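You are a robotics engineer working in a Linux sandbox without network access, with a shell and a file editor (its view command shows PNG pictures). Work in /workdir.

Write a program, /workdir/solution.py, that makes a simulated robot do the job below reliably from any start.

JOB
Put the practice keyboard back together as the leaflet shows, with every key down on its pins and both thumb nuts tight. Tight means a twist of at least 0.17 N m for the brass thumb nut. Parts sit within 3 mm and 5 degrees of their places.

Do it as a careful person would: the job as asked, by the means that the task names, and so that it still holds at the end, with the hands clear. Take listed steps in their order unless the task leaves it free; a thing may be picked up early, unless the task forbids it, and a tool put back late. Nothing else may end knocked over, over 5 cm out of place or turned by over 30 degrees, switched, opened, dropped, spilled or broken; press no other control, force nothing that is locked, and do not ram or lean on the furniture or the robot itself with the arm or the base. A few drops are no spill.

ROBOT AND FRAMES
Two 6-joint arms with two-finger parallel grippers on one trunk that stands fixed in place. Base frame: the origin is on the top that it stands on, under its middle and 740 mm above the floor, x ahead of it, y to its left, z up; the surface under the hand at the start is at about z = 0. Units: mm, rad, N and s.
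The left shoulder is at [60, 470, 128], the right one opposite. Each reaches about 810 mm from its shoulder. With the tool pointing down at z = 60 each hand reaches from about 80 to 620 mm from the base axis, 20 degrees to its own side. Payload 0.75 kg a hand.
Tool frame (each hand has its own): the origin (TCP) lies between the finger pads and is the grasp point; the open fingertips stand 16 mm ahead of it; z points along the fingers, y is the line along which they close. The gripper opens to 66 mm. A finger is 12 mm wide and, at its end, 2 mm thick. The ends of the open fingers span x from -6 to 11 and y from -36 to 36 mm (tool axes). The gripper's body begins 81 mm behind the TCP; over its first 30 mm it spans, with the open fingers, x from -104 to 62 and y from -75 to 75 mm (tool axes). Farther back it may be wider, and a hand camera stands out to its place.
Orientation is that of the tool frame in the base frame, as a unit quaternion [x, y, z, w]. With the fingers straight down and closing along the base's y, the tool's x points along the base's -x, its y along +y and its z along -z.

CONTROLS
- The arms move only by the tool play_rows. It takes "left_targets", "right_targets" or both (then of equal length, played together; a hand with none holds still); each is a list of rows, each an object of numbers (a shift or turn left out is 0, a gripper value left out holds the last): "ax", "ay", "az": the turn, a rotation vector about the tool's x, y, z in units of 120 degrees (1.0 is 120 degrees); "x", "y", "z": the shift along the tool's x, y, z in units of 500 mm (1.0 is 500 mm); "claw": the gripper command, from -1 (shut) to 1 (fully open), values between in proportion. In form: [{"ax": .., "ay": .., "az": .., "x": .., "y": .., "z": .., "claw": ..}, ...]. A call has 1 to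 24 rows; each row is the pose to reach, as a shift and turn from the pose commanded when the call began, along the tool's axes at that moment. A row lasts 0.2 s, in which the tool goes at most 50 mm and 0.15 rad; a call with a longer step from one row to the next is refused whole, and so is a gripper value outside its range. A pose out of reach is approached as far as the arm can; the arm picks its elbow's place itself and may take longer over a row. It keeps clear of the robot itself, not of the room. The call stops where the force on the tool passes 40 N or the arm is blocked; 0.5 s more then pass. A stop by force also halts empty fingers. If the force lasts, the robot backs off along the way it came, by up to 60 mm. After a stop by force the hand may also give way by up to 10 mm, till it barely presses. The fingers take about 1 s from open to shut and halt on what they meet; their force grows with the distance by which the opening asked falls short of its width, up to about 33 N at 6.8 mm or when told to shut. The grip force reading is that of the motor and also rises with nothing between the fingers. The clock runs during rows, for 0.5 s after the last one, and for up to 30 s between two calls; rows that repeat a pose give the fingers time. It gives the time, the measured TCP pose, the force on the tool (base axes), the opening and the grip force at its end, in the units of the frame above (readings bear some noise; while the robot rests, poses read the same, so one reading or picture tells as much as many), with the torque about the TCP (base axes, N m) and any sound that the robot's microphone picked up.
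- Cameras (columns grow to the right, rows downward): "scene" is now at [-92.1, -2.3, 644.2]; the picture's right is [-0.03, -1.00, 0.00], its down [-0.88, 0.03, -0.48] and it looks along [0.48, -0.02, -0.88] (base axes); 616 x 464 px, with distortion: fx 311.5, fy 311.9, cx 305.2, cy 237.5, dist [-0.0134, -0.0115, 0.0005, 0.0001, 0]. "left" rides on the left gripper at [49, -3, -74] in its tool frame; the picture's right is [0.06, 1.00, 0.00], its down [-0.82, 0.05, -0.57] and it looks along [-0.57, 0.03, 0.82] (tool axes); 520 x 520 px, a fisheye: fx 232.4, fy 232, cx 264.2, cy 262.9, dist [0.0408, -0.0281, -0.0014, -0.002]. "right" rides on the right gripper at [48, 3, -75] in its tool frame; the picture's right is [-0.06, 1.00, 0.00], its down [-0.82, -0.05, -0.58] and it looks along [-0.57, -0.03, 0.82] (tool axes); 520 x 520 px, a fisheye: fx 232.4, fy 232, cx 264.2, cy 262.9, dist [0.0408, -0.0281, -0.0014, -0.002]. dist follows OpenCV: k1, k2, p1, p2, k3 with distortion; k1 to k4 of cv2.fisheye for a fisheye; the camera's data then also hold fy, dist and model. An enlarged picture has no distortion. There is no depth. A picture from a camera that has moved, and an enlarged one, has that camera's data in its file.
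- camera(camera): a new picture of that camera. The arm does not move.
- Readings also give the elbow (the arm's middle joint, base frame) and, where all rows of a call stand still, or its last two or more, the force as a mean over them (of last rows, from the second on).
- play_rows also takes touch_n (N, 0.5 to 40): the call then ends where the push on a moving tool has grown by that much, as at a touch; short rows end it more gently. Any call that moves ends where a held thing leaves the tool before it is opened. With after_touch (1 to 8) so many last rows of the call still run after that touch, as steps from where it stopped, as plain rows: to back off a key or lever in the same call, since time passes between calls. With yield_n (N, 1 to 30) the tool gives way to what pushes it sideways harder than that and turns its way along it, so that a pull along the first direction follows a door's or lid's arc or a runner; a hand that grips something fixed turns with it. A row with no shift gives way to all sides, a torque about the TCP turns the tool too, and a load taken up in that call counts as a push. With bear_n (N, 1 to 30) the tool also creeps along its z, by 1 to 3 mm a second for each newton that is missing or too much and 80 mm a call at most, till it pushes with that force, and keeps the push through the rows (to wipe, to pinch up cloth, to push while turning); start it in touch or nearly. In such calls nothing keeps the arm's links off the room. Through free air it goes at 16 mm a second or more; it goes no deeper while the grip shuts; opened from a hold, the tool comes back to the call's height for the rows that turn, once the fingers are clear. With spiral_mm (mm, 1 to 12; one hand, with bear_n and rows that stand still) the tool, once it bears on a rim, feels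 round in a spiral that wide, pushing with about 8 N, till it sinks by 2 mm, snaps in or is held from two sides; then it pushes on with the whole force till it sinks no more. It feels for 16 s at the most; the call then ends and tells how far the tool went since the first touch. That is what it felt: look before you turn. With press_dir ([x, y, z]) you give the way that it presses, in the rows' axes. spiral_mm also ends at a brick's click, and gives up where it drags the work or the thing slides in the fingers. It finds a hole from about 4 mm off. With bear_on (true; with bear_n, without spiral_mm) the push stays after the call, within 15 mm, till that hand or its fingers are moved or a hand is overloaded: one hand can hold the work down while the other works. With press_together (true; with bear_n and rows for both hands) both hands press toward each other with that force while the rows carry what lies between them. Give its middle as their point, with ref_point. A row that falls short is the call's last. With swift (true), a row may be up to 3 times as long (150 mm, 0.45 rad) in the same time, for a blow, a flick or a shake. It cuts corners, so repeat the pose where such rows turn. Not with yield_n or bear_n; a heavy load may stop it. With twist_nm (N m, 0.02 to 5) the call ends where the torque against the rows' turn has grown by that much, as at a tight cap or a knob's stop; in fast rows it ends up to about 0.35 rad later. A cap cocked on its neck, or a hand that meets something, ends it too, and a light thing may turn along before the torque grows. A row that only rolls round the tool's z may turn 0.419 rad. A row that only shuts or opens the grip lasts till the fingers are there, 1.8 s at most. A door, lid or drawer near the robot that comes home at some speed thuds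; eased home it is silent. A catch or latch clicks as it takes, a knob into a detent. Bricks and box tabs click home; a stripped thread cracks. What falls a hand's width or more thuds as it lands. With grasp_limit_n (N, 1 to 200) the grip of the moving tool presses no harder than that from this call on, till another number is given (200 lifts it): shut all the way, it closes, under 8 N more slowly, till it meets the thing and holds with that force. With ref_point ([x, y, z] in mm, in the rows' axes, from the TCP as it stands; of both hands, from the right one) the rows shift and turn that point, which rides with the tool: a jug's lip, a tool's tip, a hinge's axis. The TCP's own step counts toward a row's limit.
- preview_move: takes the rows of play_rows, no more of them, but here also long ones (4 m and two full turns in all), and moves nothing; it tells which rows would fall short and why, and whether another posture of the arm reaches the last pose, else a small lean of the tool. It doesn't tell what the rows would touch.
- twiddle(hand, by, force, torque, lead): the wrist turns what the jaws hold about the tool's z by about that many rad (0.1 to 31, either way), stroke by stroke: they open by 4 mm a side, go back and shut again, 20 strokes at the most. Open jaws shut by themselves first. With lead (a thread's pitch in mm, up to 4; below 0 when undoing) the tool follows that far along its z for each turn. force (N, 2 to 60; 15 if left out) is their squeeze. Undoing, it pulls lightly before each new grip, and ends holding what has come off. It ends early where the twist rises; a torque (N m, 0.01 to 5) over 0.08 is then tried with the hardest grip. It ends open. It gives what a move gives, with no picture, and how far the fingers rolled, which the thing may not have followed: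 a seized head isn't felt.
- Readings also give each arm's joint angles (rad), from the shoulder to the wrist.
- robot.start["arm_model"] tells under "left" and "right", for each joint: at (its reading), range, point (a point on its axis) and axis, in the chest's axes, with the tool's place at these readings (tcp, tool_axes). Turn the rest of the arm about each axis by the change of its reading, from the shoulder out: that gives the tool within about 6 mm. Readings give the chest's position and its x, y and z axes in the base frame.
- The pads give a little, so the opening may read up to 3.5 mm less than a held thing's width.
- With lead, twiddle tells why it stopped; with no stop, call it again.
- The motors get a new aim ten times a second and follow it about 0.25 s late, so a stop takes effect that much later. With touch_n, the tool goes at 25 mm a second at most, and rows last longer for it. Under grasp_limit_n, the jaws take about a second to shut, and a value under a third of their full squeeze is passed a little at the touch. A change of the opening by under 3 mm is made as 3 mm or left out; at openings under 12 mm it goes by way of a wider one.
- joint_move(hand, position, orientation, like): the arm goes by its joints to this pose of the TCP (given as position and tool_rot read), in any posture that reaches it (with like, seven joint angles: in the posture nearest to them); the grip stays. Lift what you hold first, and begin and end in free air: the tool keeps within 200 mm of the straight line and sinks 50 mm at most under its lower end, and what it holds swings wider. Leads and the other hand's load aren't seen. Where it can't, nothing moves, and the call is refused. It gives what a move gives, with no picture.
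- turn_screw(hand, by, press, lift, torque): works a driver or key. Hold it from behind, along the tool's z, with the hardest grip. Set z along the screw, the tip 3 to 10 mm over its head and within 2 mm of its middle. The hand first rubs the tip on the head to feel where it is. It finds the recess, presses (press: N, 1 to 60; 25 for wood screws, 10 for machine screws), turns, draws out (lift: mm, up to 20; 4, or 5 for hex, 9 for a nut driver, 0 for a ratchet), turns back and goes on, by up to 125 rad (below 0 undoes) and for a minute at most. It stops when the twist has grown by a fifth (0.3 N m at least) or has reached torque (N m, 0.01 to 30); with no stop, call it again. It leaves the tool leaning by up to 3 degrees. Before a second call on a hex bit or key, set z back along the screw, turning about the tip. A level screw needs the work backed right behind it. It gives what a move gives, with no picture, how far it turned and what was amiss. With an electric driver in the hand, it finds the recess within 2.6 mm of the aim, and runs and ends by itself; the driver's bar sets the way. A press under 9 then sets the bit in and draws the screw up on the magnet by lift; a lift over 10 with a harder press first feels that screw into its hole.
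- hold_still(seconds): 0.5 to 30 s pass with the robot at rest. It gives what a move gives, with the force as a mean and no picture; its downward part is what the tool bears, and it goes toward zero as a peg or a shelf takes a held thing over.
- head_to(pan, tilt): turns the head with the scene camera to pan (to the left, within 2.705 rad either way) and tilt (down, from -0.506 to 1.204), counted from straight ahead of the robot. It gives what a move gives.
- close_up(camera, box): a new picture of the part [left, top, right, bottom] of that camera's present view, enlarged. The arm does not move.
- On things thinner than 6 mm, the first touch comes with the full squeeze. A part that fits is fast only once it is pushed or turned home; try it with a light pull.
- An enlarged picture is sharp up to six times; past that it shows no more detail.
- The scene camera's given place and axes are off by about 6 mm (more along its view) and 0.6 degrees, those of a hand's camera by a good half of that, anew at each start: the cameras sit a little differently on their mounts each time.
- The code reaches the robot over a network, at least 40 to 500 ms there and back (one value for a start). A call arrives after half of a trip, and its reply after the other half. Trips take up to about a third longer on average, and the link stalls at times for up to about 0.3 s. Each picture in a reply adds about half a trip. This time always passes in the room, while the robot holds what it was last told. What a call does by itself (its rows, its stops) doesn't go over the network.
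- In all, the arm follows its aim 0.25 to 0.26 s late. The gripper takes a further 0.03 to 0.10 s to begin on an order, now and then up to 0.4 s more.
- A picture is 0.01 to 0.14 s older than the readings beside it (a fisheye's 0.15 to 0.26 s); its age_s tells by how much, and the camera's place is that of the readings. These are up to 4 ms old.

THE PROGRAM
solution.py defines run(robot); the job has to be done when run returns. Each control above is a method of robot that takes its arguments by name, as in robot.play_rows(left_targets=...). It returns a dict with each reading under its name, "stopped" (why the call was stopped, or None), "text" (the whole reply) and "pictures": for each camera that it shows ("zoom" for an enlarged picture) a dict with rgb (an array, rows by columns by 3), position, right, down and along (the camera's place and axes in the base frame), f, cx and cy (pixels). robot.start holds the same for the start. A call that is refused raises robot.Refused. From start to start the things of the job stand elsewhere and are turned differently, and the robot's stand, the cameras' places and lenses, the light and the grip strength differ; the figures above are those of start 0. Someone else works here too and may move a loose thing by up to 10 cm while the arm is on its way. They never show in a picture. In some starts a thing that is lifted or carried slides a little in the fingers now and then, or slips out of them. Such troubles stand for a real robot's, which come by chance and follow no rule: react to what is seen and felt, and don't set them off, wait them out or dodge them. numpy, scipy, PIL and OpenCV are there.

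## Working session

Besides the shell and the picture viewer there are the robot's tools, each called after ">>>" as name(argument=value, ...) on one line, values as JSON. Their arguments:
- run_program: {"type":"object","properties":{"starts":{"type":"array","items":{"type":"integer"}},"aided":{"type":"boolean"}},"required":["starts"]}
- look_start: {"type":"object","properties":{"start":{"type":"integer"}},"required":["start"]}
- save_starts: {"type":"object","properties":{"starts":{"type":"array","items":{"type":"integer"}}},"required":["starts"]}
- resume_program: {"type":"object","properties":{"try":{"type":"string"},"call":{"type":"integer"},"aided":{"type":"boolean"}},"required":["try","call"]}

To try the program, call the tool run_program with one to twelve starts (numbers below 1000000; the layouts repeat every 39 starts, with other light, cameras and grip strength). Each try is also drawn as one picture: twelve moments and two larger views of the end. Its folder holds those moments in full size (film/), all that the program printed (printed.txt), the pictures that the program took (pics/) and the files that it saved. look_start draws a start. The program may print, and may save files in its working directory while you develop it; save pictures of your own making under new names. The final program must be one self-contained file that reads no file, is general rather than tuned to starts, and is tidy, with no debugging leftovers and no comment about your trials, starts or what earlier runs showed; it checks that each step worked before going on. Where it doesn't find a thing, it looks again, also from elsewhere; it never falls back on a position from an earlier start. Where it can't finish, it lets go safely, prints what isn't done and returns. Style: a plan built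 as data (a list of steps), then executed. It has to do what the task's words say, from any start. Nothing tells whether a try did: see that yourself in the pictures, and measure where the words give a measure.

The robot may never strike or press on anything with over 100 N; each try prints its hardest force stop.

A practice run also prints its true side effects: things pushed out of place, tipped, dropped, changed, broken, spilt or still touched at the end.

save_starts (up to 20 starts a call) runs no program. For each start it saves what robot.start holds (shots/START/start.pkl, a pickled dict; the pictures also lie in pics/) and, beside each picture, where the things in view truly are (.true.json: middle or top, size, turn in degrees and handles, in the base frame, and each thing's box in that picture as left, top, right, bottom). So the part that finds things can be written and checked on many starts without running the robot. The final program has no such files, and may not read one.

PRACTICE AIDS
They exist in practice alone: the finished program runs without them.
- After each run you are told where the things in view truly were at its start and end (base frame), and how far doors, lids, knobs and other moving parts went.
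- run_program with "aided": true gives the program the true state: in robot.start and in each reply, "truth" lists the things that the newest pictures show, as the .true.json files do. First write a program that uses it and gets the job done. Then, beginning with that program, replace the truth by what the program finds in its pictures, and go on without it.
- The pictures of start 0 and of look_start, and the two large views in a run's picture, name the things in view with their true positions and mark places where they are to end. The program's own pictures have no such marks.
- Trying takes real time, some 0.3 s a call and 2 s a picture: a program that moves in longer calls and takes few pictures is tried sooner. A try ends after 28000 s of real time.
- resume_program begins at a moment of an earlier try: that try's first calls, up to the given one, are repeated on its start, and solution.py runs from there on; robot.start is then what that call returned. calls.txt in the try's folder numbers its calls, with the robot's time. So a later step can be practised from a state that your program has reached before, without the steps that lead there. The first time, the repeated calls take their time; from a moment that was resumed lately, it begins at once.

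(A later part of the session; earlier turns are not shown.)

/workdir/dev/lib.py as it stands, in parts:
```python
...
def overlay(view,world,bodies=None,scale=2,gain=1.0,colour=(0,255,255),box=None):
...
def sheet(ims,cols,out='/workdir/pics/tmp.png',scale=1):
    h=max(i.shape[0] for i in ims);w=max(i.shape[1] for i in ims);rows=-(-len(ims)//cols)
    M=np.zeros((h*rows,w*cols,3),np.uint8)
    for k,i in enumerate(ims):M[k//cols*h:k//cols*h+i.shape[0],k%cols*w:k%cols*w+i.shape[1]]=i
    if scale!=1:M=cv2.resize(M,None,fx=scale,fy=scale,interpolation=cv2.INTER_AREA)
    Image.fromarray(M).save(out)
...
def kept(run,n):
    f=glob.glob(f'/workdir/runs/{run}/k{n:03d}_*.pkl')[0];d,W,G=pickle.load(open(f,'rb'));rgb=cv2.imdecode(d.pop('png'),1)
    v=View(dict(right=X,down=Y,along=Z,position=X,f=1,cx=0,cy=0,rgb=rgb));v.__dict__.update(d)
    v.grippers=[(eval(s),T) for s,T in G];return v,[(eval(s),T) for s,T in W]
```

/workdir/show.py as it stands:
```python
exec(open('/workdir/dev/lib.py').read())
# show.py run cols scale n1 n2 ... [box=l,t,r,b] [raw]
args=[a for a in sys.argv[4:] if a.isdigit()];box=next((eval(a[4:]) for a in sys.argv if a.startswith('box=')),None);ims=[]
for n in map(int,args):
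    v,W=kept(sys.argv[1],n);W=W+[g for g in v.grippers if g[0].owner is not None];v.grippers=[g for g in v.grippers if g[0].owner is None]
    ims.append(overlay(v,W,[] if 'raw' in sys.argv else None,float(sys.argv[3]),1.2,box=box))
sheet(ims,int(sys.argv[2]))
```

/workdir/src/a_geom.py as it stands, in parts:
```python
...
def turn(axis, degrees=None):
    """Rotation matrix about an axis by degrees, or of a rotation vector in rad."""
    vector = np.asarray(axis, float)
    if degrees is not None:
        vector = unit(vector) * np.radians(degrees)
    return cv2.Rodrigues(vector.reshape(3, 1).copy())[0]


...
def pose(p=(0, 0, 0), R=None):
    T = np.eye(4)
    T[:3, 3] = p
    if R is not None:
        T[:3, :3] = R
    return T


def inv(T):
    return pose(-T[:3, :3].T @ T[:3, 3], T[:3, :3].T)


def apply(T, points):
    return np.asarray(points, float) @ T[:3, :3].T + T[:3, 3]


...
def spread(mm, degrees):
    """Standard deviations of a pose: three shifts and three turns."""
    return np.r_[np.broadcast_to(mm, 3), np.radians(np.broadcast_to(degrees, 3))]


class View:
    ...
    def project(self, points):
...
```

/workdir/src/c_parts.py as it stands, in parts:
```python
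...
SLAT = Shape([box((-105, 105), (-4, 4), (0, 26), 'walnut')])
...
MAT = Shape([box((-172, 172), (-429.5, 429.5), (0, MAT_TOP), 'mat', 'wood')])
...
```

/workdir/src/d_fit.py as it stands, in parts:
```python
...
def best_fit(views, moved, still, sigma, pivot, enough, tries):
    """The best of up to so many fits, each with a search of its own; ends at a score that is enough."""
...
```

```bash
cd /workdir; python show.py 029_start56 2 0.55 233 257 259 261; cat dev/lib.py | head -60
```

```text
import glob,pickle,json,sys,time
for _f in sorted(glob.glob('/workdir/src/*.py')): exec(compile(open(_f).read(),_f,'exec'))
from PIL import Image
def log(*a):print(*a)
def keep(*a,**k):pass
np.set_printoptions(precision=2,suppress=True,linewidth=200)
def loadpic(path):
    path=path[:-4] if path.endswith('.png') else path
    c=json.load(open(path+'.json'));c['rgb']=np.array(Image.open(path+'.png').convert('RGB'));return c
def overlay(view,world,bodies=None,scale=2,gain=1.0,colour=(0,255,255),box=None):
    im=np.clip(cv2.resize(view.rgb,None,fx=scale,fy=scale,interpolation=cv2.INTER_CUBIC).astype(float)*gain,0,255).astype(np.uint8)
    bodies=[i for i in range(len(world)) if world[i][0].owner is not None] if bodies is None else bodies
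    if len(bodies):
        e=Edges(view,[world[i] for i in bodies]+[w for i,w in enumerate(world) if i not in bodies]+view.grippers,len(bodies),pitch=3,limit=6000)
        for p in e.pixels:
            u,v=np.rint((p+.5)*scale-.5).astype(int);im[v,u]=colour
            if scale>=3: im[v:v+2,u:u+2]=colour
    if box is not None: im=im[int(box[1]*scale):int(box[3]*scale),int(box[0]*scale):int(box[2]*scale)]
    return im
def sheet(ims,cols,out='/workdir/pics/tmp.png',scale=1):
    h=max(i.shape[0] for i in ims);w=max(i.shape[1] for i in ims);rows=-(-len(ims)//cols)
    M=np.zeros((h*rows,w*cols,3),np.uint8)
    for k,i in enumerate(ims):M[k//cols*h:k//cols*h+i.shape[0],k%cols*w:k%cols*w+i.shape[1]]=i
    if scale!=1:M=cv2.resize(M,None,fx=scale,fy=scale,interpolation=cv2.INTER_AREA)
    Image.fromarray(M).save(out)
MAT0=Shape([box((-161,161),(-428,428),(0,8),'mat','wood',sharp=0)])
NAMES={'red-':0,'oran':1,'yell':2,'gree':3,'teal':4,'blue':5,'purp':6,'pink':7}
def truth_world(truth,y0):
    W=[(FRAME,pose((402.7,y0,0))),(MAT0,pose((331,y0,0)))]
    for t in truth:
        n=t['name'][:4]
        if t['tilt']>0: continue
        sh=WHITE_KEYS[NAMES[n]] if n in NAMES else {'blac':BLACK_KEY,'chee':CHEEK,'fron':SLAT}[n]
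        R=turn(Z,t['yaw']+{'chee':90,'fron':0}.get(n,90))
        W.append((sh,pose(np.array(t['centre'])-R@sh.middle,R)))
        W[-1][1][2,3]=t['foot_top_z'][0]
    return W
def darkmask(view):
    g=cv2.GaussianBlur(view.rgb,(0,0),1.5).astype(float);d=((g.max(2)<62)&(g.max(2)-g.min(2)<22)).astype(np.uint8)
    d=cv2.morphologyEx(d,cv2.MORPH_OPEN,np.ones((3,3)))
    n,l=cv2.connectedComponents(d);m=l==l[505,260];m[:215]=0
    return cv2.dilate(m.astype(np.uint8),np.ones((11,11)))>0
def render(view,world,step=1):
    w,h=view.size;uv=np.stack(np.meshgrid(np.arange(0,w,step),np.arange(0,h,step)),-1)
    r=view.rays(uv.reshape(-1,2));c=np.concatenate([trace(world,view.T[:3,3],r[i:i+20000])[3] for i in range(0,len(r),20000)])
    return (np.exp(c)-14).reshape(uv.shape[0],uv.shape[1],3).clip(0,255).astype(np.uint8)
def refine(items,shape,sig_pose,sig_face=1.0,reach=3,cam=False):
    """items: (views, world, body indices sharing one motion[, masks]); returns offsets of the faces of shape"""
    nf=len(shape.solids)*6;H=np.eye(nf)/sig_face**2;g=np.zeros(nf)
    for views,world,B in items:
        Js=[];Ks=[];os_=[];ws=[]
        for v in views:
            e=Edges(v,world+v.grippers,len(B),pitch=3,limit=3000)
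            if not len(e):continue
            off,bel=e.match(reach);K=np.zeros((len(e),nf))
            for i in range(len(e)):
                sh,T=world[e.body[i]]
                if sh is not shape:continue
                s=e.sample[i];o=sh.owner[s];ed=sh.edge[s]
                sl=e.slope[i]@T[:3,:3]
```

View /workdir/pics/tmp.png

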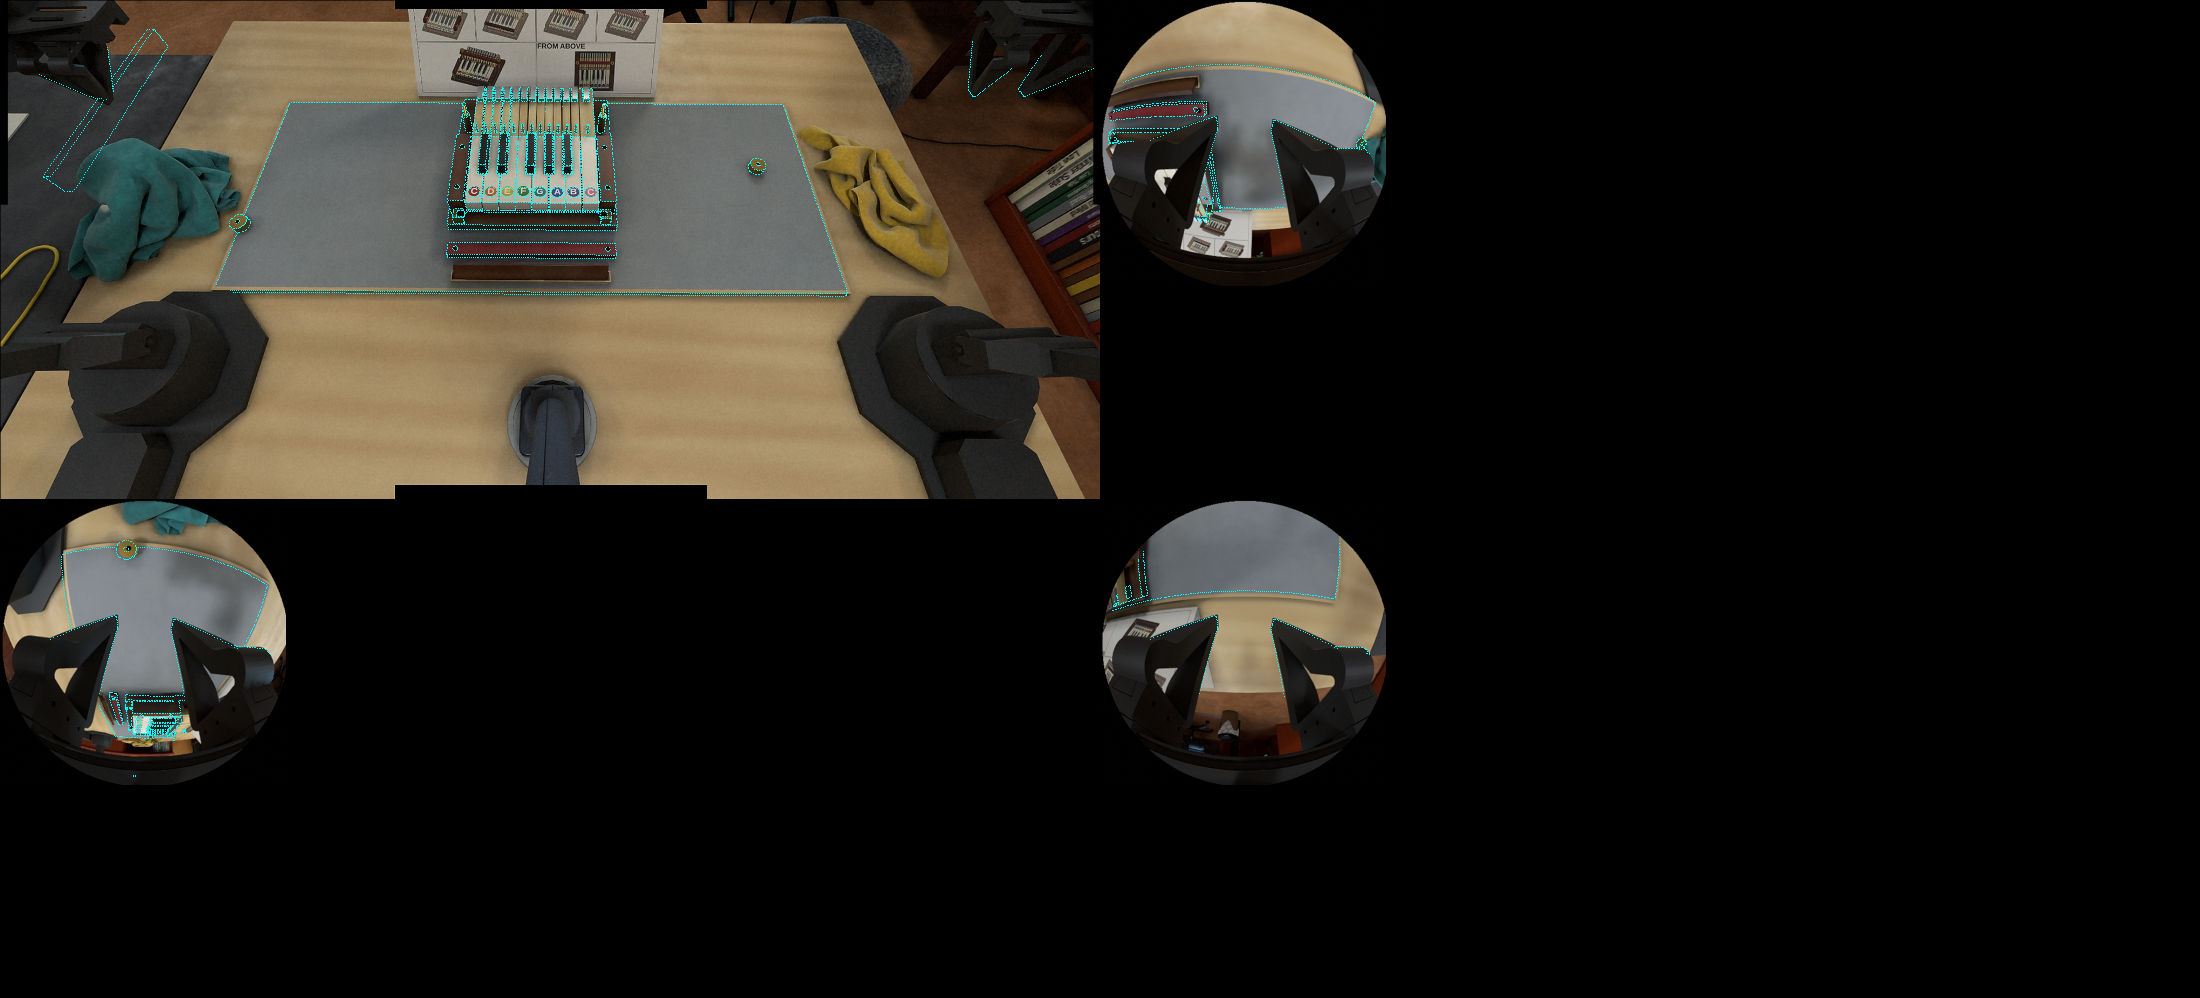

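```bash
cd /workdir; sed -n 60,120p dev/lib.py; cat > dev/t1.py <<'E'
exec(open('/workdir/dev/lib.py').read())
ims=[]
for n in (257,259,261):
    v,W=kept('029_start56',n)
    i=[k for k,w in enumerate(W) if w[0] is SLAT][0]
    print(n,W[i][1][:3,3])
    ims.append(overlay(v,W,[i],1.3,1.3,(255,0,255)))
sheet(ims,3)
E
python dev/t1.py
```

```text
                sl=e.slope[i]@T[:3,:3]
                if ed<12:
                    ax=ed//4;sb,sc=divmod(ed%4,2);fa,fb=2*((ax+1)%3)+sb,2*((ax+2)%3)+sc
                    N=np.linalg.inv(np.array([sh.normals[o,fa],sh.normals[o,fb],sh.along[s]]))
                    K[i,6*o+fa]=sl@N[:,0];K[i,6*o+fb]=sl@N[:,1]
                else:
                    r=unit((apply(inv(T),e.points[i])-sh.centre[o])*[1,1,0]);K[i,6*o]=sl@r;K[i,6*o+1]=sl[0];K[i,6*o+2]=sl[1]
                    if ed<14:K[i,6*o+4+ed-12]=sl[2]*(2*(ed-12)-1)
            Js.append(e.jacobian(world[B[0]][1][:3,3]));Ks.append(K);os_.append(off);ws.append(bel/(1+(off/1.5)**2)/np.hypot(.45,.12/e.scale)**2/6)
        if not Js:continue
        J,K,o,w=np.vstack(Js),np.vstack(Ks),np.concatenate(os_),np.concatenate(ws)
        A=np.linalg.inv(J.T@(J*w[:,None])+np.diag(sig_pose**-2.));C=K.T@(J*w[:,None])
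        H+=K.T@(K*w[:,None])-C@A@C.T;g+=K.T@(w*o)-C@A@(J.T@(w*o))
    x=np.linalg.solve(H,g);sd=np.sqrt(np.diag(np.linalg.inv(H)))
    for i,s in enumerate(shape.solids):
        c=s.corners;lo,hi=c.reshape(8,3).min(0),c.reshape(8,3).max(0);d=x[6*i:6*i+6];u=sd[6*i:6*i+6]
        if s.round:print(i,s.top,'rod x %.2f y %.2f r %.2f z %.2f %.2f'%(shape.centre[i,0]+d[1],shape.centre[i,1]+d[2],shape.radius[i]+d[0],lo[2]-d[4],hi[2]+d[5]),'d',d[[1,2,0,4,5]],'sd',u[[1,2,0,4,5]])
        else:print(i,s.top,np.c_[lo-d[::2],hi+d[1::2]].ravel(),'d',d,'sd',u)
    return x
def mosaic0(tiles,f=900.):
    vs=[View(t) for t in tiles];span=np.array([[(-.5-v.c)/v.f,(v.size-.5-v.c)/v.f] for v in vs]).reshape(-1,2)
    c=-span.min(0)*f;size=tuple((np.ptp(span,axis=0)*f).astype(int));rgb=np.zeros((size[1],size[0],3),np.uint8)
    for v in vs:
        M=np.c_[np.diag(f/v.f),c-v.c*f/v.f]
        cv2.warpAffine(v.rgb,M,size,rgb,cv2.INTER_LINEAR,cv2.BORDER_TRANSPARENT)
    return View(dict(tiles[0],rgb=rgb,f=f,cx=c[0],cy=c[1]))
Y0={0:-70,32:-70,1:80,25:80,28:80,36:80,4:30,11:30,17:30,22:30,30:30,38:30}
def kept(run,n):
    f=glob.glob(f'/workdir/runs/{run}/k{n:03d}_*.pkl')[0];d,W,G=pickle.load(open(f,'rb'));rgb=cv2.imdecode(d.pop('png'),1)
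    v=View(dict(right=X,down=Y,along=Z,position=X,f=1,cx=0,cy=0,rgb=rgb));v.__dict__.update(d)
    v.grippers=[(eval(s),T) for s,T in G];return v,[(eval(s),T) for s,T in W]
257 [288.28 390.76   7.65]
259 [512.34 308.6    7.55]
261 [612.88 501.69  -0.19]
```

View /workdir/pics/tmp.png

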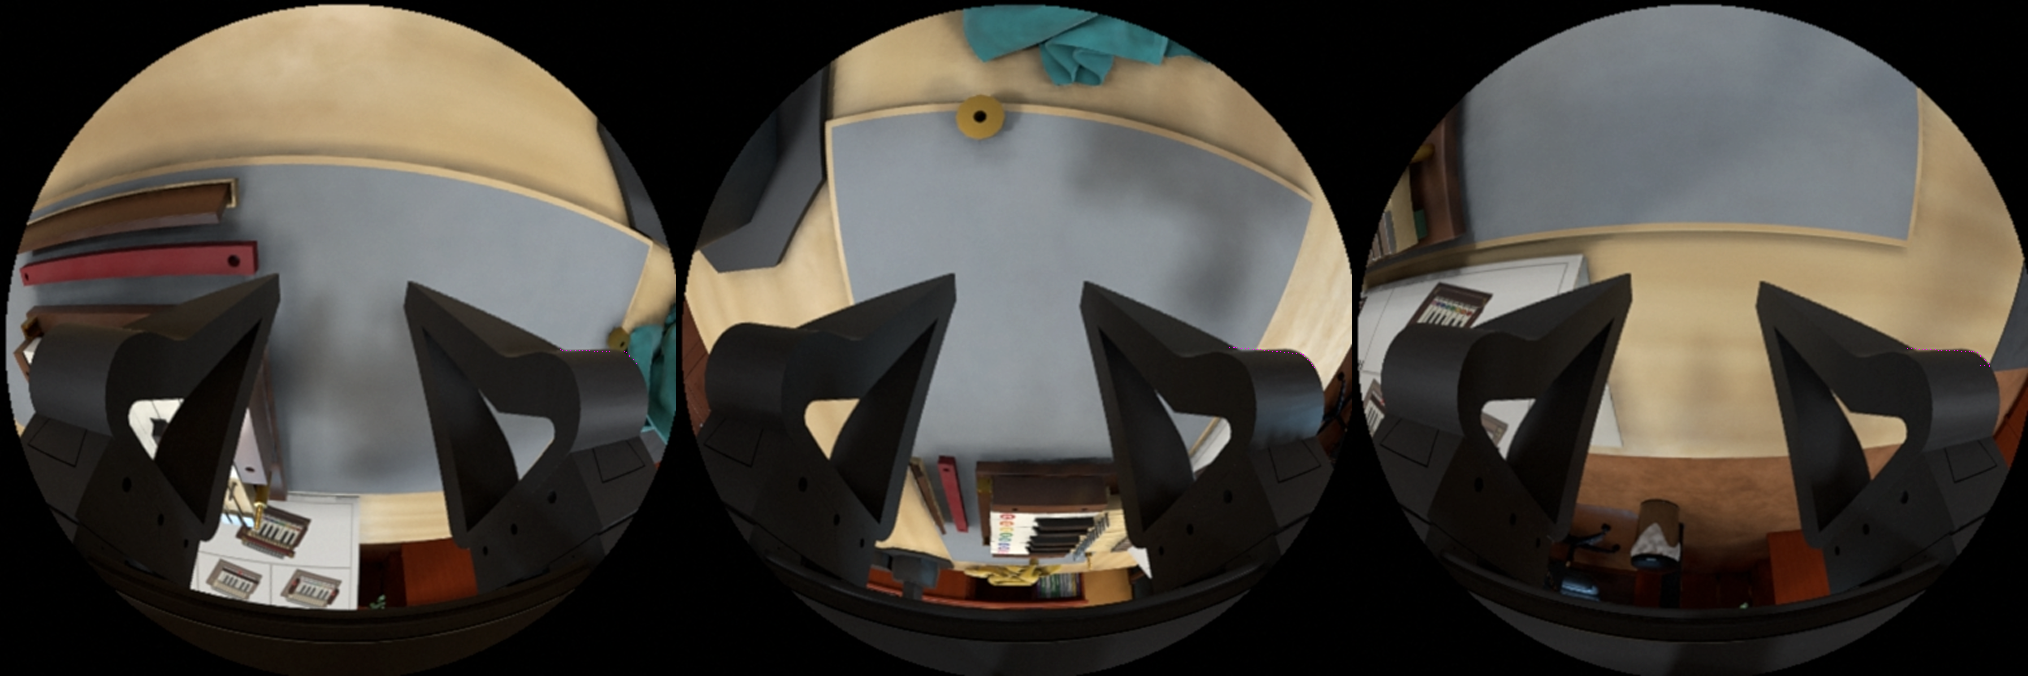

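```bash
cd /workdir; for r in runs/0[12]*; do if grep -q "left the tool" $r/log.txt 2>/dev/null; then echo "### $r"; grep -B3 "STOP.*left the tool" $r/log.txt | grep -v "\[k" | cut -c1-135; fi; done; ls runs/029_start56 | grep -v "^k\|^state"; cat runs/029_start56/printed.txt | cut -c1-200 | head -20
```

```text
### runs/029_start56
1092   glide left None [ 0.59 -0.49  0.2   0.19 -0.13 -0.26] [ 3.  2. -3. -5.  1.  2.] F [1.2, -0.5, 1.8]
1093   glide left 0 [ 0.18 -0.24 -0.11 -0.1   0.   -0.32] [-1.  1. -0.  2. -1. -7.] F [-0.4, -1.9, 2.7]
1096   grip left 0 9.9 29.7 None
1102 STOP left stopped in row 9 (left hand): the held thing left the tool; the commanded pose is now the measured one ['t: 816.8', 'sto
--
1416 route black key A sharp 0.0 [('left', array([-40.,   0.,  24.]), array([ 0.3, -0. , -1. ]), 0)]
1416   travel left [353. -24. 136.] via 2 margin 4.5 q [ 1.11  0.77  0.72 -0.28  1.54 -2.1 ]
1419 STOP left stopped in row 5 (left hand): the held thing left the tool; the commanded pose is now the measured one ['t: 1085.8', 'he
--
1851   glide left None [ 0.88  0.2   0.43  0.02 -0.04 -0.03] [-2. -0. -1. -1.  1. -2.] F [-0.7, 0.2, 1.9]
1851   glide left 0 [0.53 0.48 0.13 0.4  0.14 0.14] [-2.  3. -6.  1. 10. -0.] F [-0.6, 1.7, 2.3]
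1854   grip left 0 6.8 28.5 None
1859 STOP left stopped in row 7 (left hand): the held thing left the tool; the commanded pose is now the measured one ['t: 1395.1', 'st
### runs/029_start74
 809 route white key B 8.5 [('left', array([25., -0.,  9.]), array([-0.3,  0. , -1. ]), 0), ('right', array([-40.,   0.,  11.]), array(
 809   travel left [200.  41. 125.] via 2 margin 6.3 q [1.21 0.11 1.85 0.16 0.79 2.68]
 812 STOP left stopped in row 8 (left hand): the held thing left the tool; the commanded pose is now the measured one ['t: 594.9', 'sto
calls.txt
film
film.png
log.txt
pics
printed.txt
solution.py
seating the black key D sharp: the left arm was stopped: stopped in row 9 (left hand): the held thing left the tool; the commanded pose is now the measured one
seating the black key A sharp: the left arm was stopped: stopped in row 5 (left hand): the held thing left the tool; the commanded pose is now the measured one
seating the black key A sharp: a pose is out of the reach of the left arm
seating the front slat: the left arm was stopped: stopped in row 7 (left hand): the held thing left the tool; the commanded pose is now the measured one
seating the front slat: a pose is out of the reach of the left arm
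seating the front slat: a pose is out of the reach of the left arm
seating the front slat: a pose is out of the reach of the left arm
seating the front slat: a pose is out of the reach of the left arm
seating the front slat: a pose is out of the reach of the left arm
Not done: seating the front slat; seating the red rail; seating the left thumb nut; seating the right thumb nut; tightening the left thumb nut; tightening the right thumb nut
```

```bash
cd /workdir; cat src/b_shape.py src/d_fit.py
```

```text
# ------------------------------------------------------------ solid models

PAINT = {
    'wood': (201, 180, 137), 'ivory': (232, 229, 219), 'ebony': (49, 48, 49), 'lead': (150, 152, 156),
    'hole': (60, 48, 30), 'pit': (32, 20, 16), 'walnut': (103, 77, 66), 'felt': (135, 56, 58), 'green': (54, 79, 61),
    'brass': (150, 117, 55), 'steel': (130, 92, 78), 'mat': (110, 110, 110), 'table': (182, 156, 116),
    'crimson': (137, 63, 66), 'dowel': (185, 150, 112), 'robot': (44, 44, 45), 'paper': (190, 188, 184),
    'red': (179, 110, 107), 'orange': (219, 156, 126), 'yellow': (227, 204, 125), 'leaf': (116, 152, 118),
    'teal': (110, 160, 158), 'blue': (110, 127, 176), 'purple': (146, 132, 168), 'pink': (221, 158, 177),
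}
SIDE_SHADE = 0.52

Solid = namedtuple('Solid', 'corners round top side sharp')


def box(x, y, z, top, side=None, sharp=1.0, taper=None):
    """A block between the limits x, y and z; taper gives other limits x and y at its upper end.

    sharp weighs its edges in a fit.
    """
    ends = ((x, y), taper or (x, y))
    corners = [[[(sorted(ends[k][0])[i], sorted(ends[k][1])[j], z[k]) for k in (0, 1)] for j in (0, 1)] for i in (0, 1)]
    return Solid(np.array(corners, float), False, top, side or top, sharp)


def rod(x, y, radius, z, top, side=None, sharp=1.0):
    """An upright cylinder."""
    return box((x - radius, x + radius), (y - radius, y + radius), z, top, side, sharp)._replace(round=True)


def within(corners, share):
    """Points at these shares of the way through a block, along each of its axes."""
    weights = np.stack([1 - share, share], -1)
    return np.einsum('ni,nj,nk,ijkc->nc', *weights.transpose(1, 0, 2), corners)


class Shape:
    """Blocks and upright cylinders, with sample points along their edges."""

    def __init__(self, solids):
        self.solids = solids
        corners = np.array([s.corners for s in solids])
        self.round = np.array([s.round for s in solids])
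        self.paint = np.array([[PAINT[s.side], PAINT[s.top]] for s in solids], float)
        self.sharp = np.array([s.sharp for s in solids])
        self.centre = corners.mean((1, 2, 3))
        self.radius = (corners[:, 1, 0, 0, 0] - corners[:, 0, 0, 0, 0]) / 2
        faces = np.stack([corners.take(end, axis).reshape(-1, 4, 3) for axis in (1, 2, 3) for end in (0, 1)], 1)
        normals = unit(np.cross(faces[:, :, 3] - faces[:, :, 0], faces[:, :, 2] - faces[:, :, 1]))
        self.normals = normals * np.sign(np.sum(normals * (faces.mean(2) - self.centre[:, None]), 2))[..., None]
        self.levels = np.sum(self.normals * faces.mean(2), 2)
        self.low, self.high = corners.min((1, 2, 3)), corners.max((1, 2, 3))
        self.bounds = np.array([self.low.min(0), self.high.max(0)])
        self.corners = np.array([[self.bounds[i, 0], self.bounds[j, 1], self.bounds[k, 2]]
                                 for i in (0, 1) for j in (0, 1) for k in (0, 1)])
        self.middle = self.bounds.mean(0)
        rows = [row for i in range(len(solids)) if solids[i].sharp for row in self._edge_samples(i)]
        self.owner, self.edge, self.points, self.along, self.face_a, self.face_b = (
            map(np.array, zip(*rows)) if rows else [None] * 6)

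    def _edge_samples(self, i):
        corners = self.solids[i].corners
        size = np.ptp(corners.reshape(8, 3), axis=0)
        ends = (1,) if size[2] < 0.3 else (0, 1)
        if self.round[i]:
            count = int(max(10, size[0] * 2))
            for a in np.arange(count) * 2 * np.pi / count:
                out = np.array([np.cos(a), np.sin(a), 0])
                for e in ends:
                    point = self.centre[i] + self.radius[i] * out + (e - 0.5) * size[2] * Z
                    yield i, 12 + e, point, np.cross(Z, out), out, (2 * e - 1) * Z
            for height in np.arange(0.75, size[2], 1.5):
                yield from ((i, 14 + e, self.centre[i] + (height - size[2] / 2) * Z, Z, 0 * Z, 0 * Z) for e in (0, 1))
            return
        for axis in np.flatnonzero(size >= 1):
            b, c = (axis + 1) % 3, (axis + 2) % 3
            count = int(np.clip(size[axis] / 1.2, 3, 12 + size[axis] / 3))
            for e, (sb, sc) in enumerate(((0, 0), (0, 1), (1, 0), (1, 1))):
                share = np.zeros((count, 3))
                share[:, axis], share[:, b], share[:, c] = (np.arange(count) + 0.8) / (count + 0.6), sb, sc
                if axis == 2 or share[0, 2] in ends:
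                    points = within(corners, share)
                    along, one, two = unit(points[1] - points[0]), self.normals[i, 2 * b + sb], self.normals[i, 2 * c + sc]
                    yield from ((i, 4 * axis + e, point, along, one, two) for point in points)

    def edge_points(self, eye):
        """Edge samples as seen from eye, and which of them face it."""
        points = self.points.copy()
        sight = eye - points
        facing = (np.sum(sight * self.face_a, 1) > 0) | (np.sum(sight * self.face_b, 1) > 0)
        rim = np.flatnonzero(self.edge >= 14)
        radius = self.radius[self.owner[rim]]
        flat = sight[rim] * [1, 1, 0]
        cos = np.minimum(radius / np.maximum(np.linalg.norm(flat, axis=1), 1e-6), 1)
        sin = np.sqrt(1 - cos ** 2) * (2 * self.edge[rim] - 29)
        points[rim] += radius[:, None] * (cos[:, None] * unit(flat) + sin[:, None] * np.cross(Z, unit(flat)))
        facing[rim] = cos < 0.5
        return points, facing

    def skin(self, spacing):
        """Points all over the surface."""
        found = []
        for solid in self.solids:
            size = np.ptp(solid.corners.reshape(8, 3), axis=0)
            if size[2] > 0.3:
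                share = np.stack(np.meshgrid(*(np.linspace(0, 1, int(s / spacing) + 2) for s in size)), -1).reshape(-1, 3)
                share = share[(np.abs(share - 0.5) == 0.5).any(1)]
                if solid.round:
                    share[:, :2] = 0.5 + (share[:, :2] - 0.5) / np.maximum(1, 2 * np.hypot(*(share[:, :2] - 0.5).T))[:, None]
                found.append(within(solid.corners, share))
        return np.vstack(found)

    def patches(self, spacing):
        """Points on the outside of the shape, with their normals and the names of their paints."""
        found = []
        for axis in range(3):
            lines = [np.linspace(lo, hi, 2 * int((hi - lo) / spacing + 1) + 1)[1::2] for lo, hi in self.bounds.T]
            lines[axis] = self.middle[axis]
            grid = np.stack(np.meshgrid(*lines), -1).reshape(-1, 3)
            for eye in self.middle + 1e4 * np.outer((1, -1), np.eye(3)[axis]):
                rays = unit(grid - eye)
                depth, solid, normal = self.hit(eye, rays)
                found += [(eye + d * ray, n, self.solids[i].top if n[2] > 0.9 else self.solids[i].side)
                          for d, ray, i, n in zip(depth, rays, solid, normal) if d < np.inf]
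        return [np.array(column) for column in zip(*found)]

    def distance(self, points, far=25.0):
        """How far each point lies outside the shape, negative inside; exact before a face, and at most far."""
        result = np.full(len(points), far)
        near = np.flatnonzero(np.all((points > self.bounds[0] - far) & (points < self.bounds[1] + far), 1))
        if len(near):
            p = points[near]
            close = np.all((self.low < p.max(0) + far) & (self.high > p.min(0) - far), 1)
            over = self.normals[close].transpose(1, 0, 2) @ p.T - self.levels[close].T[..., None]
            rods = close & self.round
            over[:4, self.round[close]] = np.linalg.norm(p[:, :2] - self.centre[rods, None, :2], axis=2) - self.radius[rods, None]
            result[near] = over.max(0).min(0, initial=far)
        return result

    def hit(self, eye, rays):
        """Distance, solid and face normal where each ray first meets the shape."""
        depth, solid, normal = np.full(len(rays), np.inf), np.zeros(len(rays), int), np.zeros((len(rays), 3))
        slope = 1 / np.where(np.abs(rays) < 1e-9, 1e-9, rays)
        a, b = (self.bounds[0] - eye) * slope, (self.bounds[1] - eye) * slope
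        near = np.flatnonzero(np.maximum(np.minimum(a, b).max(1), 0) < np.maximum(a, b).min(1))
        if not len(near):
            return depth, solid, normal
        d = rays[near]
        pace = self.normals.transpose(1, 0, 2) @ d.T
        pace[np.abs(pace) < 1e-9] = 1e-9
        t = (self.levels - self.normals @ eye).T[..., None] / pace
        enter, leave = np.where(pace < 0, t, -np.inf), np.where(pace > 0, t, np.inf)
        if self.round.any():
            centre = self.centre[self.round, :2] - eye[:2]
            flat = np.maximum(np.sum(d[:, :2] ** 2, 1), 1e-12)
            closest = centre @ d[:, :2].T / flat
            room = closest ** 2 - (np.sum(centre ** 2, 1) - self.radius[self.round] ** 2)[:, None] / flat
            half = np.where(room > 0, np.sqrt(np.abs(room)), -1)
            enter[:4, self.round], leave[:4, self.round] = closest - half, closest + half
        t = enter.max(0)
        t[(t >= leave.min(0)) | (t <= 0)] = np.inf
        nearest, rows = t.argmin(0), np.arange(len(near))
        depth[near], solid[near] = t[nearest, rows], nearest
        normal[near] = self.normals[nearest, enter[:, nearest, rows].argmax(0)]
        return depth, solid, normal


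def trace(world, eye, rays):
    """Distance, body, solid and log colour of what each ray meets in a list of (shape, pose)."""
    depth = np.full(len(rays), np.inf)
    body, solid = np.full(len(rays), -1), np.zeros(len(rays), int)
    colour = np.tile(np.array(PAINT['table'], float), (len(rays), 1))
    for index, (shape, T) in enumerate(world):
        t, which, normal = shape.hit(apply(inv(T), eye), rays @ T[:3, :3])
        won = np.flatnonzero(t < depth)
        depth[won], body[won], solid[won] = t[won], index, which[won]
        light = SIDE_SHADE + (1 - SIDE_SHADE) * np.clip(normal[won] @ T[2, :3], 0, 1)
        colour[won] = shape.paint[which[won], (normal[won, 2] > 0.9).astype(int)] * light[:, None]
    return depth, body, solid, np.log(colour + 14)


# ------------------------------------------------------------ edge fitting

RANDOM = np.random.default_rng(0)
DARK = np.log(70)


class Edges:
    """The edge samples that one view should show of the world's first bodies, with the contrast across each."""

    def __init__(self, view, world, bodies, pitch=5.0, limit=900):
        self.view = view
        eye = view.T[:3, 3]
        found = []
        for index, (shape, T) in enumerate(world[:bodies]):
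            points, facing = shape.edge_points(apply(inv(T), eye))
            pixels = view.project(apply(T, points))
            keep = np.flatnonzero(facing & view.shows(pixels, 4))
            cell = (pixels[keep] // pitch).astype(np.int64)
            tag = ((shape.owner[keep] * 16 + shape.edge[keep]) * 512 + cell[:, 0]) * 512 + cell[:, 1]
            keep = keep[np.unique(tag, return_index=True)[1]]
            found.append((np.full(len(keep), index), keep, shape.owner[keep], apply(T, points[keep]),
                          shape.along[keep] @ T[:3, :3].T, shape.sharp[shape.owner[keep]]))
        body, sample, owner, points, along, sharp = (np.concatenate(column) for column in zip(*found))
        keep = np.sort(RANDOM.permutation(len(body))[:3 * limit])
        body, sample, owner, points, along, sharp = (c[keep] for c in (body, sample, owner, points, along, sharp))
        pixels = view.project(points)
        tangent = unit(view.project(points + 0.2 * along) - pixels)
        normal = tangent[:, ::-1] * [-1, 1]
        sides = view.rays(np.concatenate([pixels - 1.2 * normal, pixels + 1.2 * normal]))
        depth, met, solid, colour = (a.reshape(2, len(body), *a.shape[1:]) for a in trace(world, eye, sides))
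        distance = np.linalg.norm(points - eye, axis=1)
        slack = 1.0 + 5 * distance / view.f[0]
        own = (met == body) & (solid == owner)
        contrast = colour[1] - colour[0]
        strength = np.linalg.norm(contrast, axis=1)
        good = own.any(0) & (own | (depth > distance - slack)).all(0) & (depth > distance - 3 * slack).all(0) & (strength > 0.2)
        keep = np.flatnonzero(good)
        keep = np.sort(keep[RANDOM.permutation(len(keep))[:limit]])
        self.body, self.sample, self.points, self.pixels = body[keep], sample[keep], points[keep], pixels[keep]
        sharp = sharp * np.where(colour.max((0, 2)) < DARK, 0.1, 1)
        self.tangent, self.normal, self.sharp = tangent[keep], normal[keep], sharp[keep]
        self.contrast, self.strength = unit(contrast[keep]), strength[keep]
        self.shiny = np.array([shape is NUT for shape, _ in world[:bodies]])[self.body]
        self.scale = distance[keep] / view.f[0]
        self.slope = np.stack([np.sum((view.project(self.points + 0.1 * axis) - self.pixels) * self.normal, 1) * 10
                               for axis in np.eye(3)], 1)

    def __len__(self):
        return len(self.body)

    def jacobian(self, pivot):
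        """Pixels that each sample moves across its edge for a step of its body."""
        return np.hstack([self.slope, np.cross(self.points - pivot, self.slope)])

    def profiles(self, reach):
        """Contrast of the expected kind at each whole pixel across each edge, out to reach.

        Polished brass mirrors what is round it: only its hue is to be counted on, not its brightness.
        """
        if not len(self):
            return np.zeros((0, 2 * reach + 1))
        offsets = np.arange(-reach - 1, reach + 2)
        line = self.pixels[:, None] + offsets[None, :, None] * self.normal[:, None]
        colours = sum(self.view.colours(line + t * self.tangent[:, None]) for t in (-1.3, 0, 1.3)) / 3
        change = colours[:, 2:] - colours[:, :-2]
        along = np.maximum(np.einsum('nsc,nc->ns', change, self.contrast), 0)
        if self.shiny.any():
            hue = (self.contrast - self.contrast.mean(1, keepdims=True)) * self.strength[:, None]
            tinted = np.einsum('nsc,nc->ns', change, unit(hue)) / (np.linalg.norm(change, axis=2) + 1e-3)
            trust = np.where(np.linalg.norm(hue, axis=1, keepdims=True) > 0.45, np.clip(0.65 + tinted, 0, 1), 0.85)
            along[self.shiny] = (trust * np.linalg.norm(change, axis=2))[self.shiny]
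        likeness = along / (np.linalg.norm(change, axis=2) + 1e-3)
        return along * likeness ** 2 * self.view.shows(line[:, 1:-1], 1)

    def support(self, profiles):
        """Profiles as a share, from 0 to 1, of a convincing edge."""
        return (1 - np.exp(-(profiles / (0.05 + 0.1 * self.strength[:, None])) ** 1.5)) * np.where(self.shiny, 0.8, 1)[:, None]

    def match(self, reach):
        """Offset in pixels to the picture's edge at each sample, and how convincing it is."""
        profiles = self.profiles(reach + 1)
        left, mid, right = profiles[:, :-2], profiles[:, 1:-1], profiles[:, 2:]
        offsets = np.arange(-reach, reach + 1)
        merit = np.sqrt(mid) * ((mid >= left) & (mid > right)) / (1 + (offsets / (0.6 * reach)) ** 2)
        rows, best = np.arange(len(self)), merit.argmax(1)
        a, b, c = left[rows, best], mid[rows, best], right[rows, best]
        fine = np.clip(0.5 * (c - a) / np.maximum(2 * b - a - c, 1e-6), -0.5, 0.5)
        return offsets[best] + fine, self.support(b[:, None])[:, 0] * (merit[rows, best] > 0)


def search_step(edge_sets, pivot, sigma, rounds=6, count=500):
    """The step within the spread sigma that lays most samples on edges, by a shrinking random search."""
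    J = np.vstack([e.jacobian(pivot) for e in edge_sets]) * sigma
    reach = int(np.clip(2.5 * np.percentile(np.linalg.norm(J, axis=1), 80), 4, 70))
    support = np.vstack([e.support(e.profiles(reach)) * e.sharp[:, None] for e in edge_sets]).astype(np.float32)
    support[:, [0, -1]] = 0
    base = np.arange(len(J))[:, None] * support.shape[1]
    steps, width = np.zeros((1, 6)), 1.0
    for _ in range(rounds):
        blur = max(0.7, 0.1 * reach * width)
        soft = cv2.GaussianBlur(cv2.dilate(support, np.ones((1, 2 * int(blur / 2) + 1))), (2 * int(2.5 * blur) + 1, 1), blur)
        parents = steps[RANDOM.integers(len(steps), size=count)]
        steps = np.vstack([steps, parents + width * RANDOM.normal(size=(count, 6))])
        at = np.clip(np.rint(J @ steps.T) + reach, 0, 2 * reach).astype(int)
        merit = soft.ravel()[base + at].mean(0)
        merit *= 1 - 0.006 * np.sum(steps ** 2, 1)
        steps = steps[np.argsort(-merit)[:12]]
        width *= 0.52
    return steps[0] * sigma


Fit = namedtuple('Fit', 'motion score count')


def fit(views, moved, still, sigma, pivot, searches=1, limit=700, reaches=(5, 3, 2, 2)):
    """The motion that lays the edges of the moved bodies, taken as one, on those of the pictures.

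    sigma is the spread of that motion about the pivot.  The score is the share of the edges that were found; that of
    a single part is low as well if those edges leave it free to slide or turn some way.
    """
    total = np.zeros(6)

    def edges_now(most):
        placed = [(shape, nudged(T, total, pivot)) for shape, T in moved] + still
        return [e for e in (Edges(view, placed + view.grippers, len(moved), limit=most) for view in views) if len(e)]

    def advanced(step):
        return np.r_[total[:3] + step[:3], turn_vector(turn(step[3:]) @ turn(total[3:]))]

    score, count = 0.0, 0
    for attempt in range(searches):
        sets = edges_now(min(limit, 400 // len(views)))
        if sets:
            total = advanced(search_step(sets, pivot + total[:3], sigma * 0.4 ** attempt))
    for reach in reaches:
        sets = edges_now(limit)
        if not sets:
            break
        J = np.vstack([e.jacobian(pivot + total[:3]) for e in sets])
        offset, belief = (np.concatenate(c) for c in zip(*(e.match(reach) for e in sets)))
        sharp = np.concatenate([e.sharp for e in sets])
        noise = np.concatenate([np.hypot(0.45, 0.12 / e.scale) for e in sets])
        step = np.zeros(6)
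        for tolerance in (0.7 * reach, 0.4 * reach, 0.25 * reach, 0.25 * reach):
            miss = offset - J @ step
            weight = sharp * belief / (1 + (miss / np.maximum(tolerance, noise)) ** 2) ** 2 / noise ** 2 / 6
            information = J.T @ (J * weight[:, None]) + np.diag(sigma ** -2.0)
            step = np.linalg.solve(information, J.T @ (weight * offset) - total / sigma ** 2)
        total = advanced(step)
        miss = offset - J @ step
        found = belief * np.exp(-0.5 * (miss / (2 * noise)) ** 2)
        score = np.sum(sharp * found) / np.sum(sharp)
        if len(moved) == 1 and moved[0][0] not in (FRAME, MAT):
            told, offered = (J.T @ (J * (share * sharp / noise ** 2 / 6)[:, None]) + np.diag(spread(2, 4) ** -2) for share in (found, 1))
            score = min(score, 0.12 + 2.5 * eigvalsh(told, offered)[0])
        count = len(J)
    return Fit(nudged(np.eye(4), total, pivot), score, count)


def best_fit(views, moved, still, sigma, pivot, enough, tries):
    """The best of up to so many fits, each with a search of its own; ends at a score that is enough."""
    best = Fit(np.eye(4), 0.0, 0)
    for attempt in range(tries):
        result = fit(views, moved, still, sigma * (1 + 0.25 * attempt), pivot, searches=2 + (attempt > 0))
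        if result.count >= 12 and result.score > best.score:
            best = result
        if best.score > enough:
            break
    return best
```

```bash
cd /workdir; cat > dev/t1.py <<'E'
exec(open('/workdir/dev/lib.py').read())
ims=[]
for n in (267,257):
    v,W=kept('029_start56',n)
    W=[w for w in W if w[0] is not SLAT]
    mat=[w for w in W if w[0] is MAT][0][1]
    best=(0,None)
    for roll in range(-90,90,15):
      for dx in (-6,0,6):
        R=mat[:3,:3]@turn(Z,90)@turn(X,roll)
        c=apply(mat,(-152.5+dx,0,8-((SLAT.corners-SLAT.middle)@R[2]).min()))
        T=pose(c-R@SLAT.middle,R)
        r=best_fit([v],[(SLAT,T)],W,spread((3,3,3),(1,6,1)),c,0.9,1)
        T=r.motion@T
        if r.score>0.4:print(n,roll,dx,'%.2f'%r.score,apply(inv(mat)@T,SLAT.middle),T[2,:3])
        best=max(best,(r.score,T),key=first)
    W.append((SLAT,best[1]))
    px=v.project(apply(best[1],SLAT.corners));lo=np.maximum(px.min(0)-25,0);hi=px.max(0)+25
    ims.append(overlay(v,W,[len(W)-1],3,1.5,(255,0,255),box=np.r_[lo,hi]))
sheet(ims,1)
E
python dev/t1.py
```

```text
267 -90 -6 0.50 [-161.63    1.66   11.3 ] [ 0.   -1.   -0.04]
267 -90 0 0.64 [-149.97   -2.02   13.23] [-0.   -0.98  0.19]
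267 -90 6 0.53 [-148.91    1.6    10.88] [-0.   -0.98  0.18]
267 -75 -6 0.67 [-152.62   -1.12   19.24] [ 0.   -0.98  0.2 ]
267 -75 0 0.66 [-151.33   -1.68   16.31] [-0.   -0.98  0.2 ]
267 -75 6 0.64 [-150.4    -1.93   14.21] [-0.   -0.98  0.19]
267 -60 -6 0.69 [-153.83   -0.95   21.94] [ 0.   -0.98  0.21]
267 -60 0 0.94 [-148.83   -0.99   19.07] [-0.   -0.78  0.62]
267 -60 6 0.94 [-148.35   -0.97   17.99] [-0.   -0.78  0.62]
267 -45 -6 0.93 [-150.65   -1.36   23.26] [-0.   -0.78  0.63]
267 -45 0 0.94 [-149.59   -0.84   20.85] [-0.   -0.78  0.63]
267 -45 6 0.95 [-148.77   -1.     18.95] [-0.   -0.78  0.62]
267 -30 -6 0.55 [-162.48   -0.38   19.45] [ 0.   -0.47  0.88]
267 -30 0 0.94 [-150.02   -0.89   21.82] [-0.   -0.78  0.63]
267 -30 6 0.94 [-149.29   -0.9    20.16] [ 0.   -0.78  0.63]
267 -15 -6 0.43 [-159.76   -0.14   21.17] [ 0.   -0.29  0.96]
267 -15 0 0.46 [-156.4    -0.39   19.93] [-0.   -0.32  0.95]
267 -15 6 0.63 [-149.98    0.18   21.04] [-0.    0.07  1.  ]
267 0 -6 0.63 [-151.4     0.41   24.3 ] [-0.    0.07  1.  ]
267 0 0 0.63 [-150.39    0.14   21.97] [-0.    0.08  1.  ]
267 0 6 0.64 [-149.59    0.03   20.15] [-0.    0.08  1.  ]
267 15 -6 0.43 [-153.67   -0.87   23.67] [-0.    0.35  0.94]
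267 15 0 0.40 [-151.93   -0.02   21.43] [-0.    0.26  0.96]
267 15 6 0.64 [-146.72   -0.9    20.36] [-0.    0.41  0.91]
267 30 -6 0.51 [-165.11   -0.77   18.06] [-0.    0.52  0.85]
267 30 0 0.64 [-147.78   -0.01   22.81] [0.   0.41 0.91]
267 30 6 0.64 [-146.45   -0.86   19.69] [-0.    0.41  0.91]
267 45 -6 0.60 [-154.47   -0.63   21.7 ] [0.   0.7  0.71]
267 45 0 0.60 [-153.67   -0.6    19.93] [0.   0.7  0.71]
267 45 6 0.59 [-152.62   -0.75   17.57] [0.   0.71 0.71]
267 60 -6 0.70 [-153.12   -0.46   20.07] [-0.    0.91  0.42]
267 60 0 0.70 [-152.43   -0.47   18.5 ] [0.   0.91 0.42]
267 60 6 0.69 [-151.66   -0.49   16.85] [0.   0.91 0.42]
267 75 -6 0.72 [-162.74    0.95   14.45] [0.   1.   0.06]
257 -90 0 0.80 [-143.53    2.83   16.18] [-0.   -1.   -0.07]
257 -90 6 0.80 [-143.47    2.72   15.86] [-0.   -1.   -0.07]
257 -75 0 0.74 [-142.98    3.65   16.47] [-0.   -0.96  0.27]
257 -75 6 0.74 [-142.88    3.44   15.87] [-0.   -0.96  0.27]
257 -60 0 0.53 [-143.66   -1.3    20.82] [ 0.   -0.93  0.38]
257 -60 6 0.73 [-143.41    4.69   19.38] [-0.   -0.93  0.37]
257 -45 6 0.68 [-143.76    5.26   21.28] [-0.   -0.91  0.41]
257 -30 6 0.44 [-148.15    4.68   18.96] [-0.01 -0.46  0.89]
257 -15 6 0.46 [-148.35    6.14   19.86] [-0.01 -0.45  0.89]
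257 15 -6 0.51 [-149.76    1.89   21.84] [-0.    0.19  0.98]
257 30 0 0.51 [-149.4     1.27   19.98] [-0.    0.2   0.98]
257 30 6 0.78 [-144.83    3.07   24.02] [0.   0.68 0.73]
257 45 0 0.77 [-144.35    2.5    21.64] [-0.    0.73  0.68]
257 45 6 0.77 [-144.21    2.31   20.96] [0.   0.74 0.67]
257 60 0 0.68 [-143.5     1.22   17.59] [0.   0.81 0.58]
257 60 6 0.68 [-143.3     0.96   16.84] [-0.    0.82  0.57]
257 75 0 0.77 [-143.32    3.17   17.68] [-0.    0.98  0.2 ]
257 75 6 0.77 [-143.17    3.19   18.07] [-0.    0.97  0.26]
```

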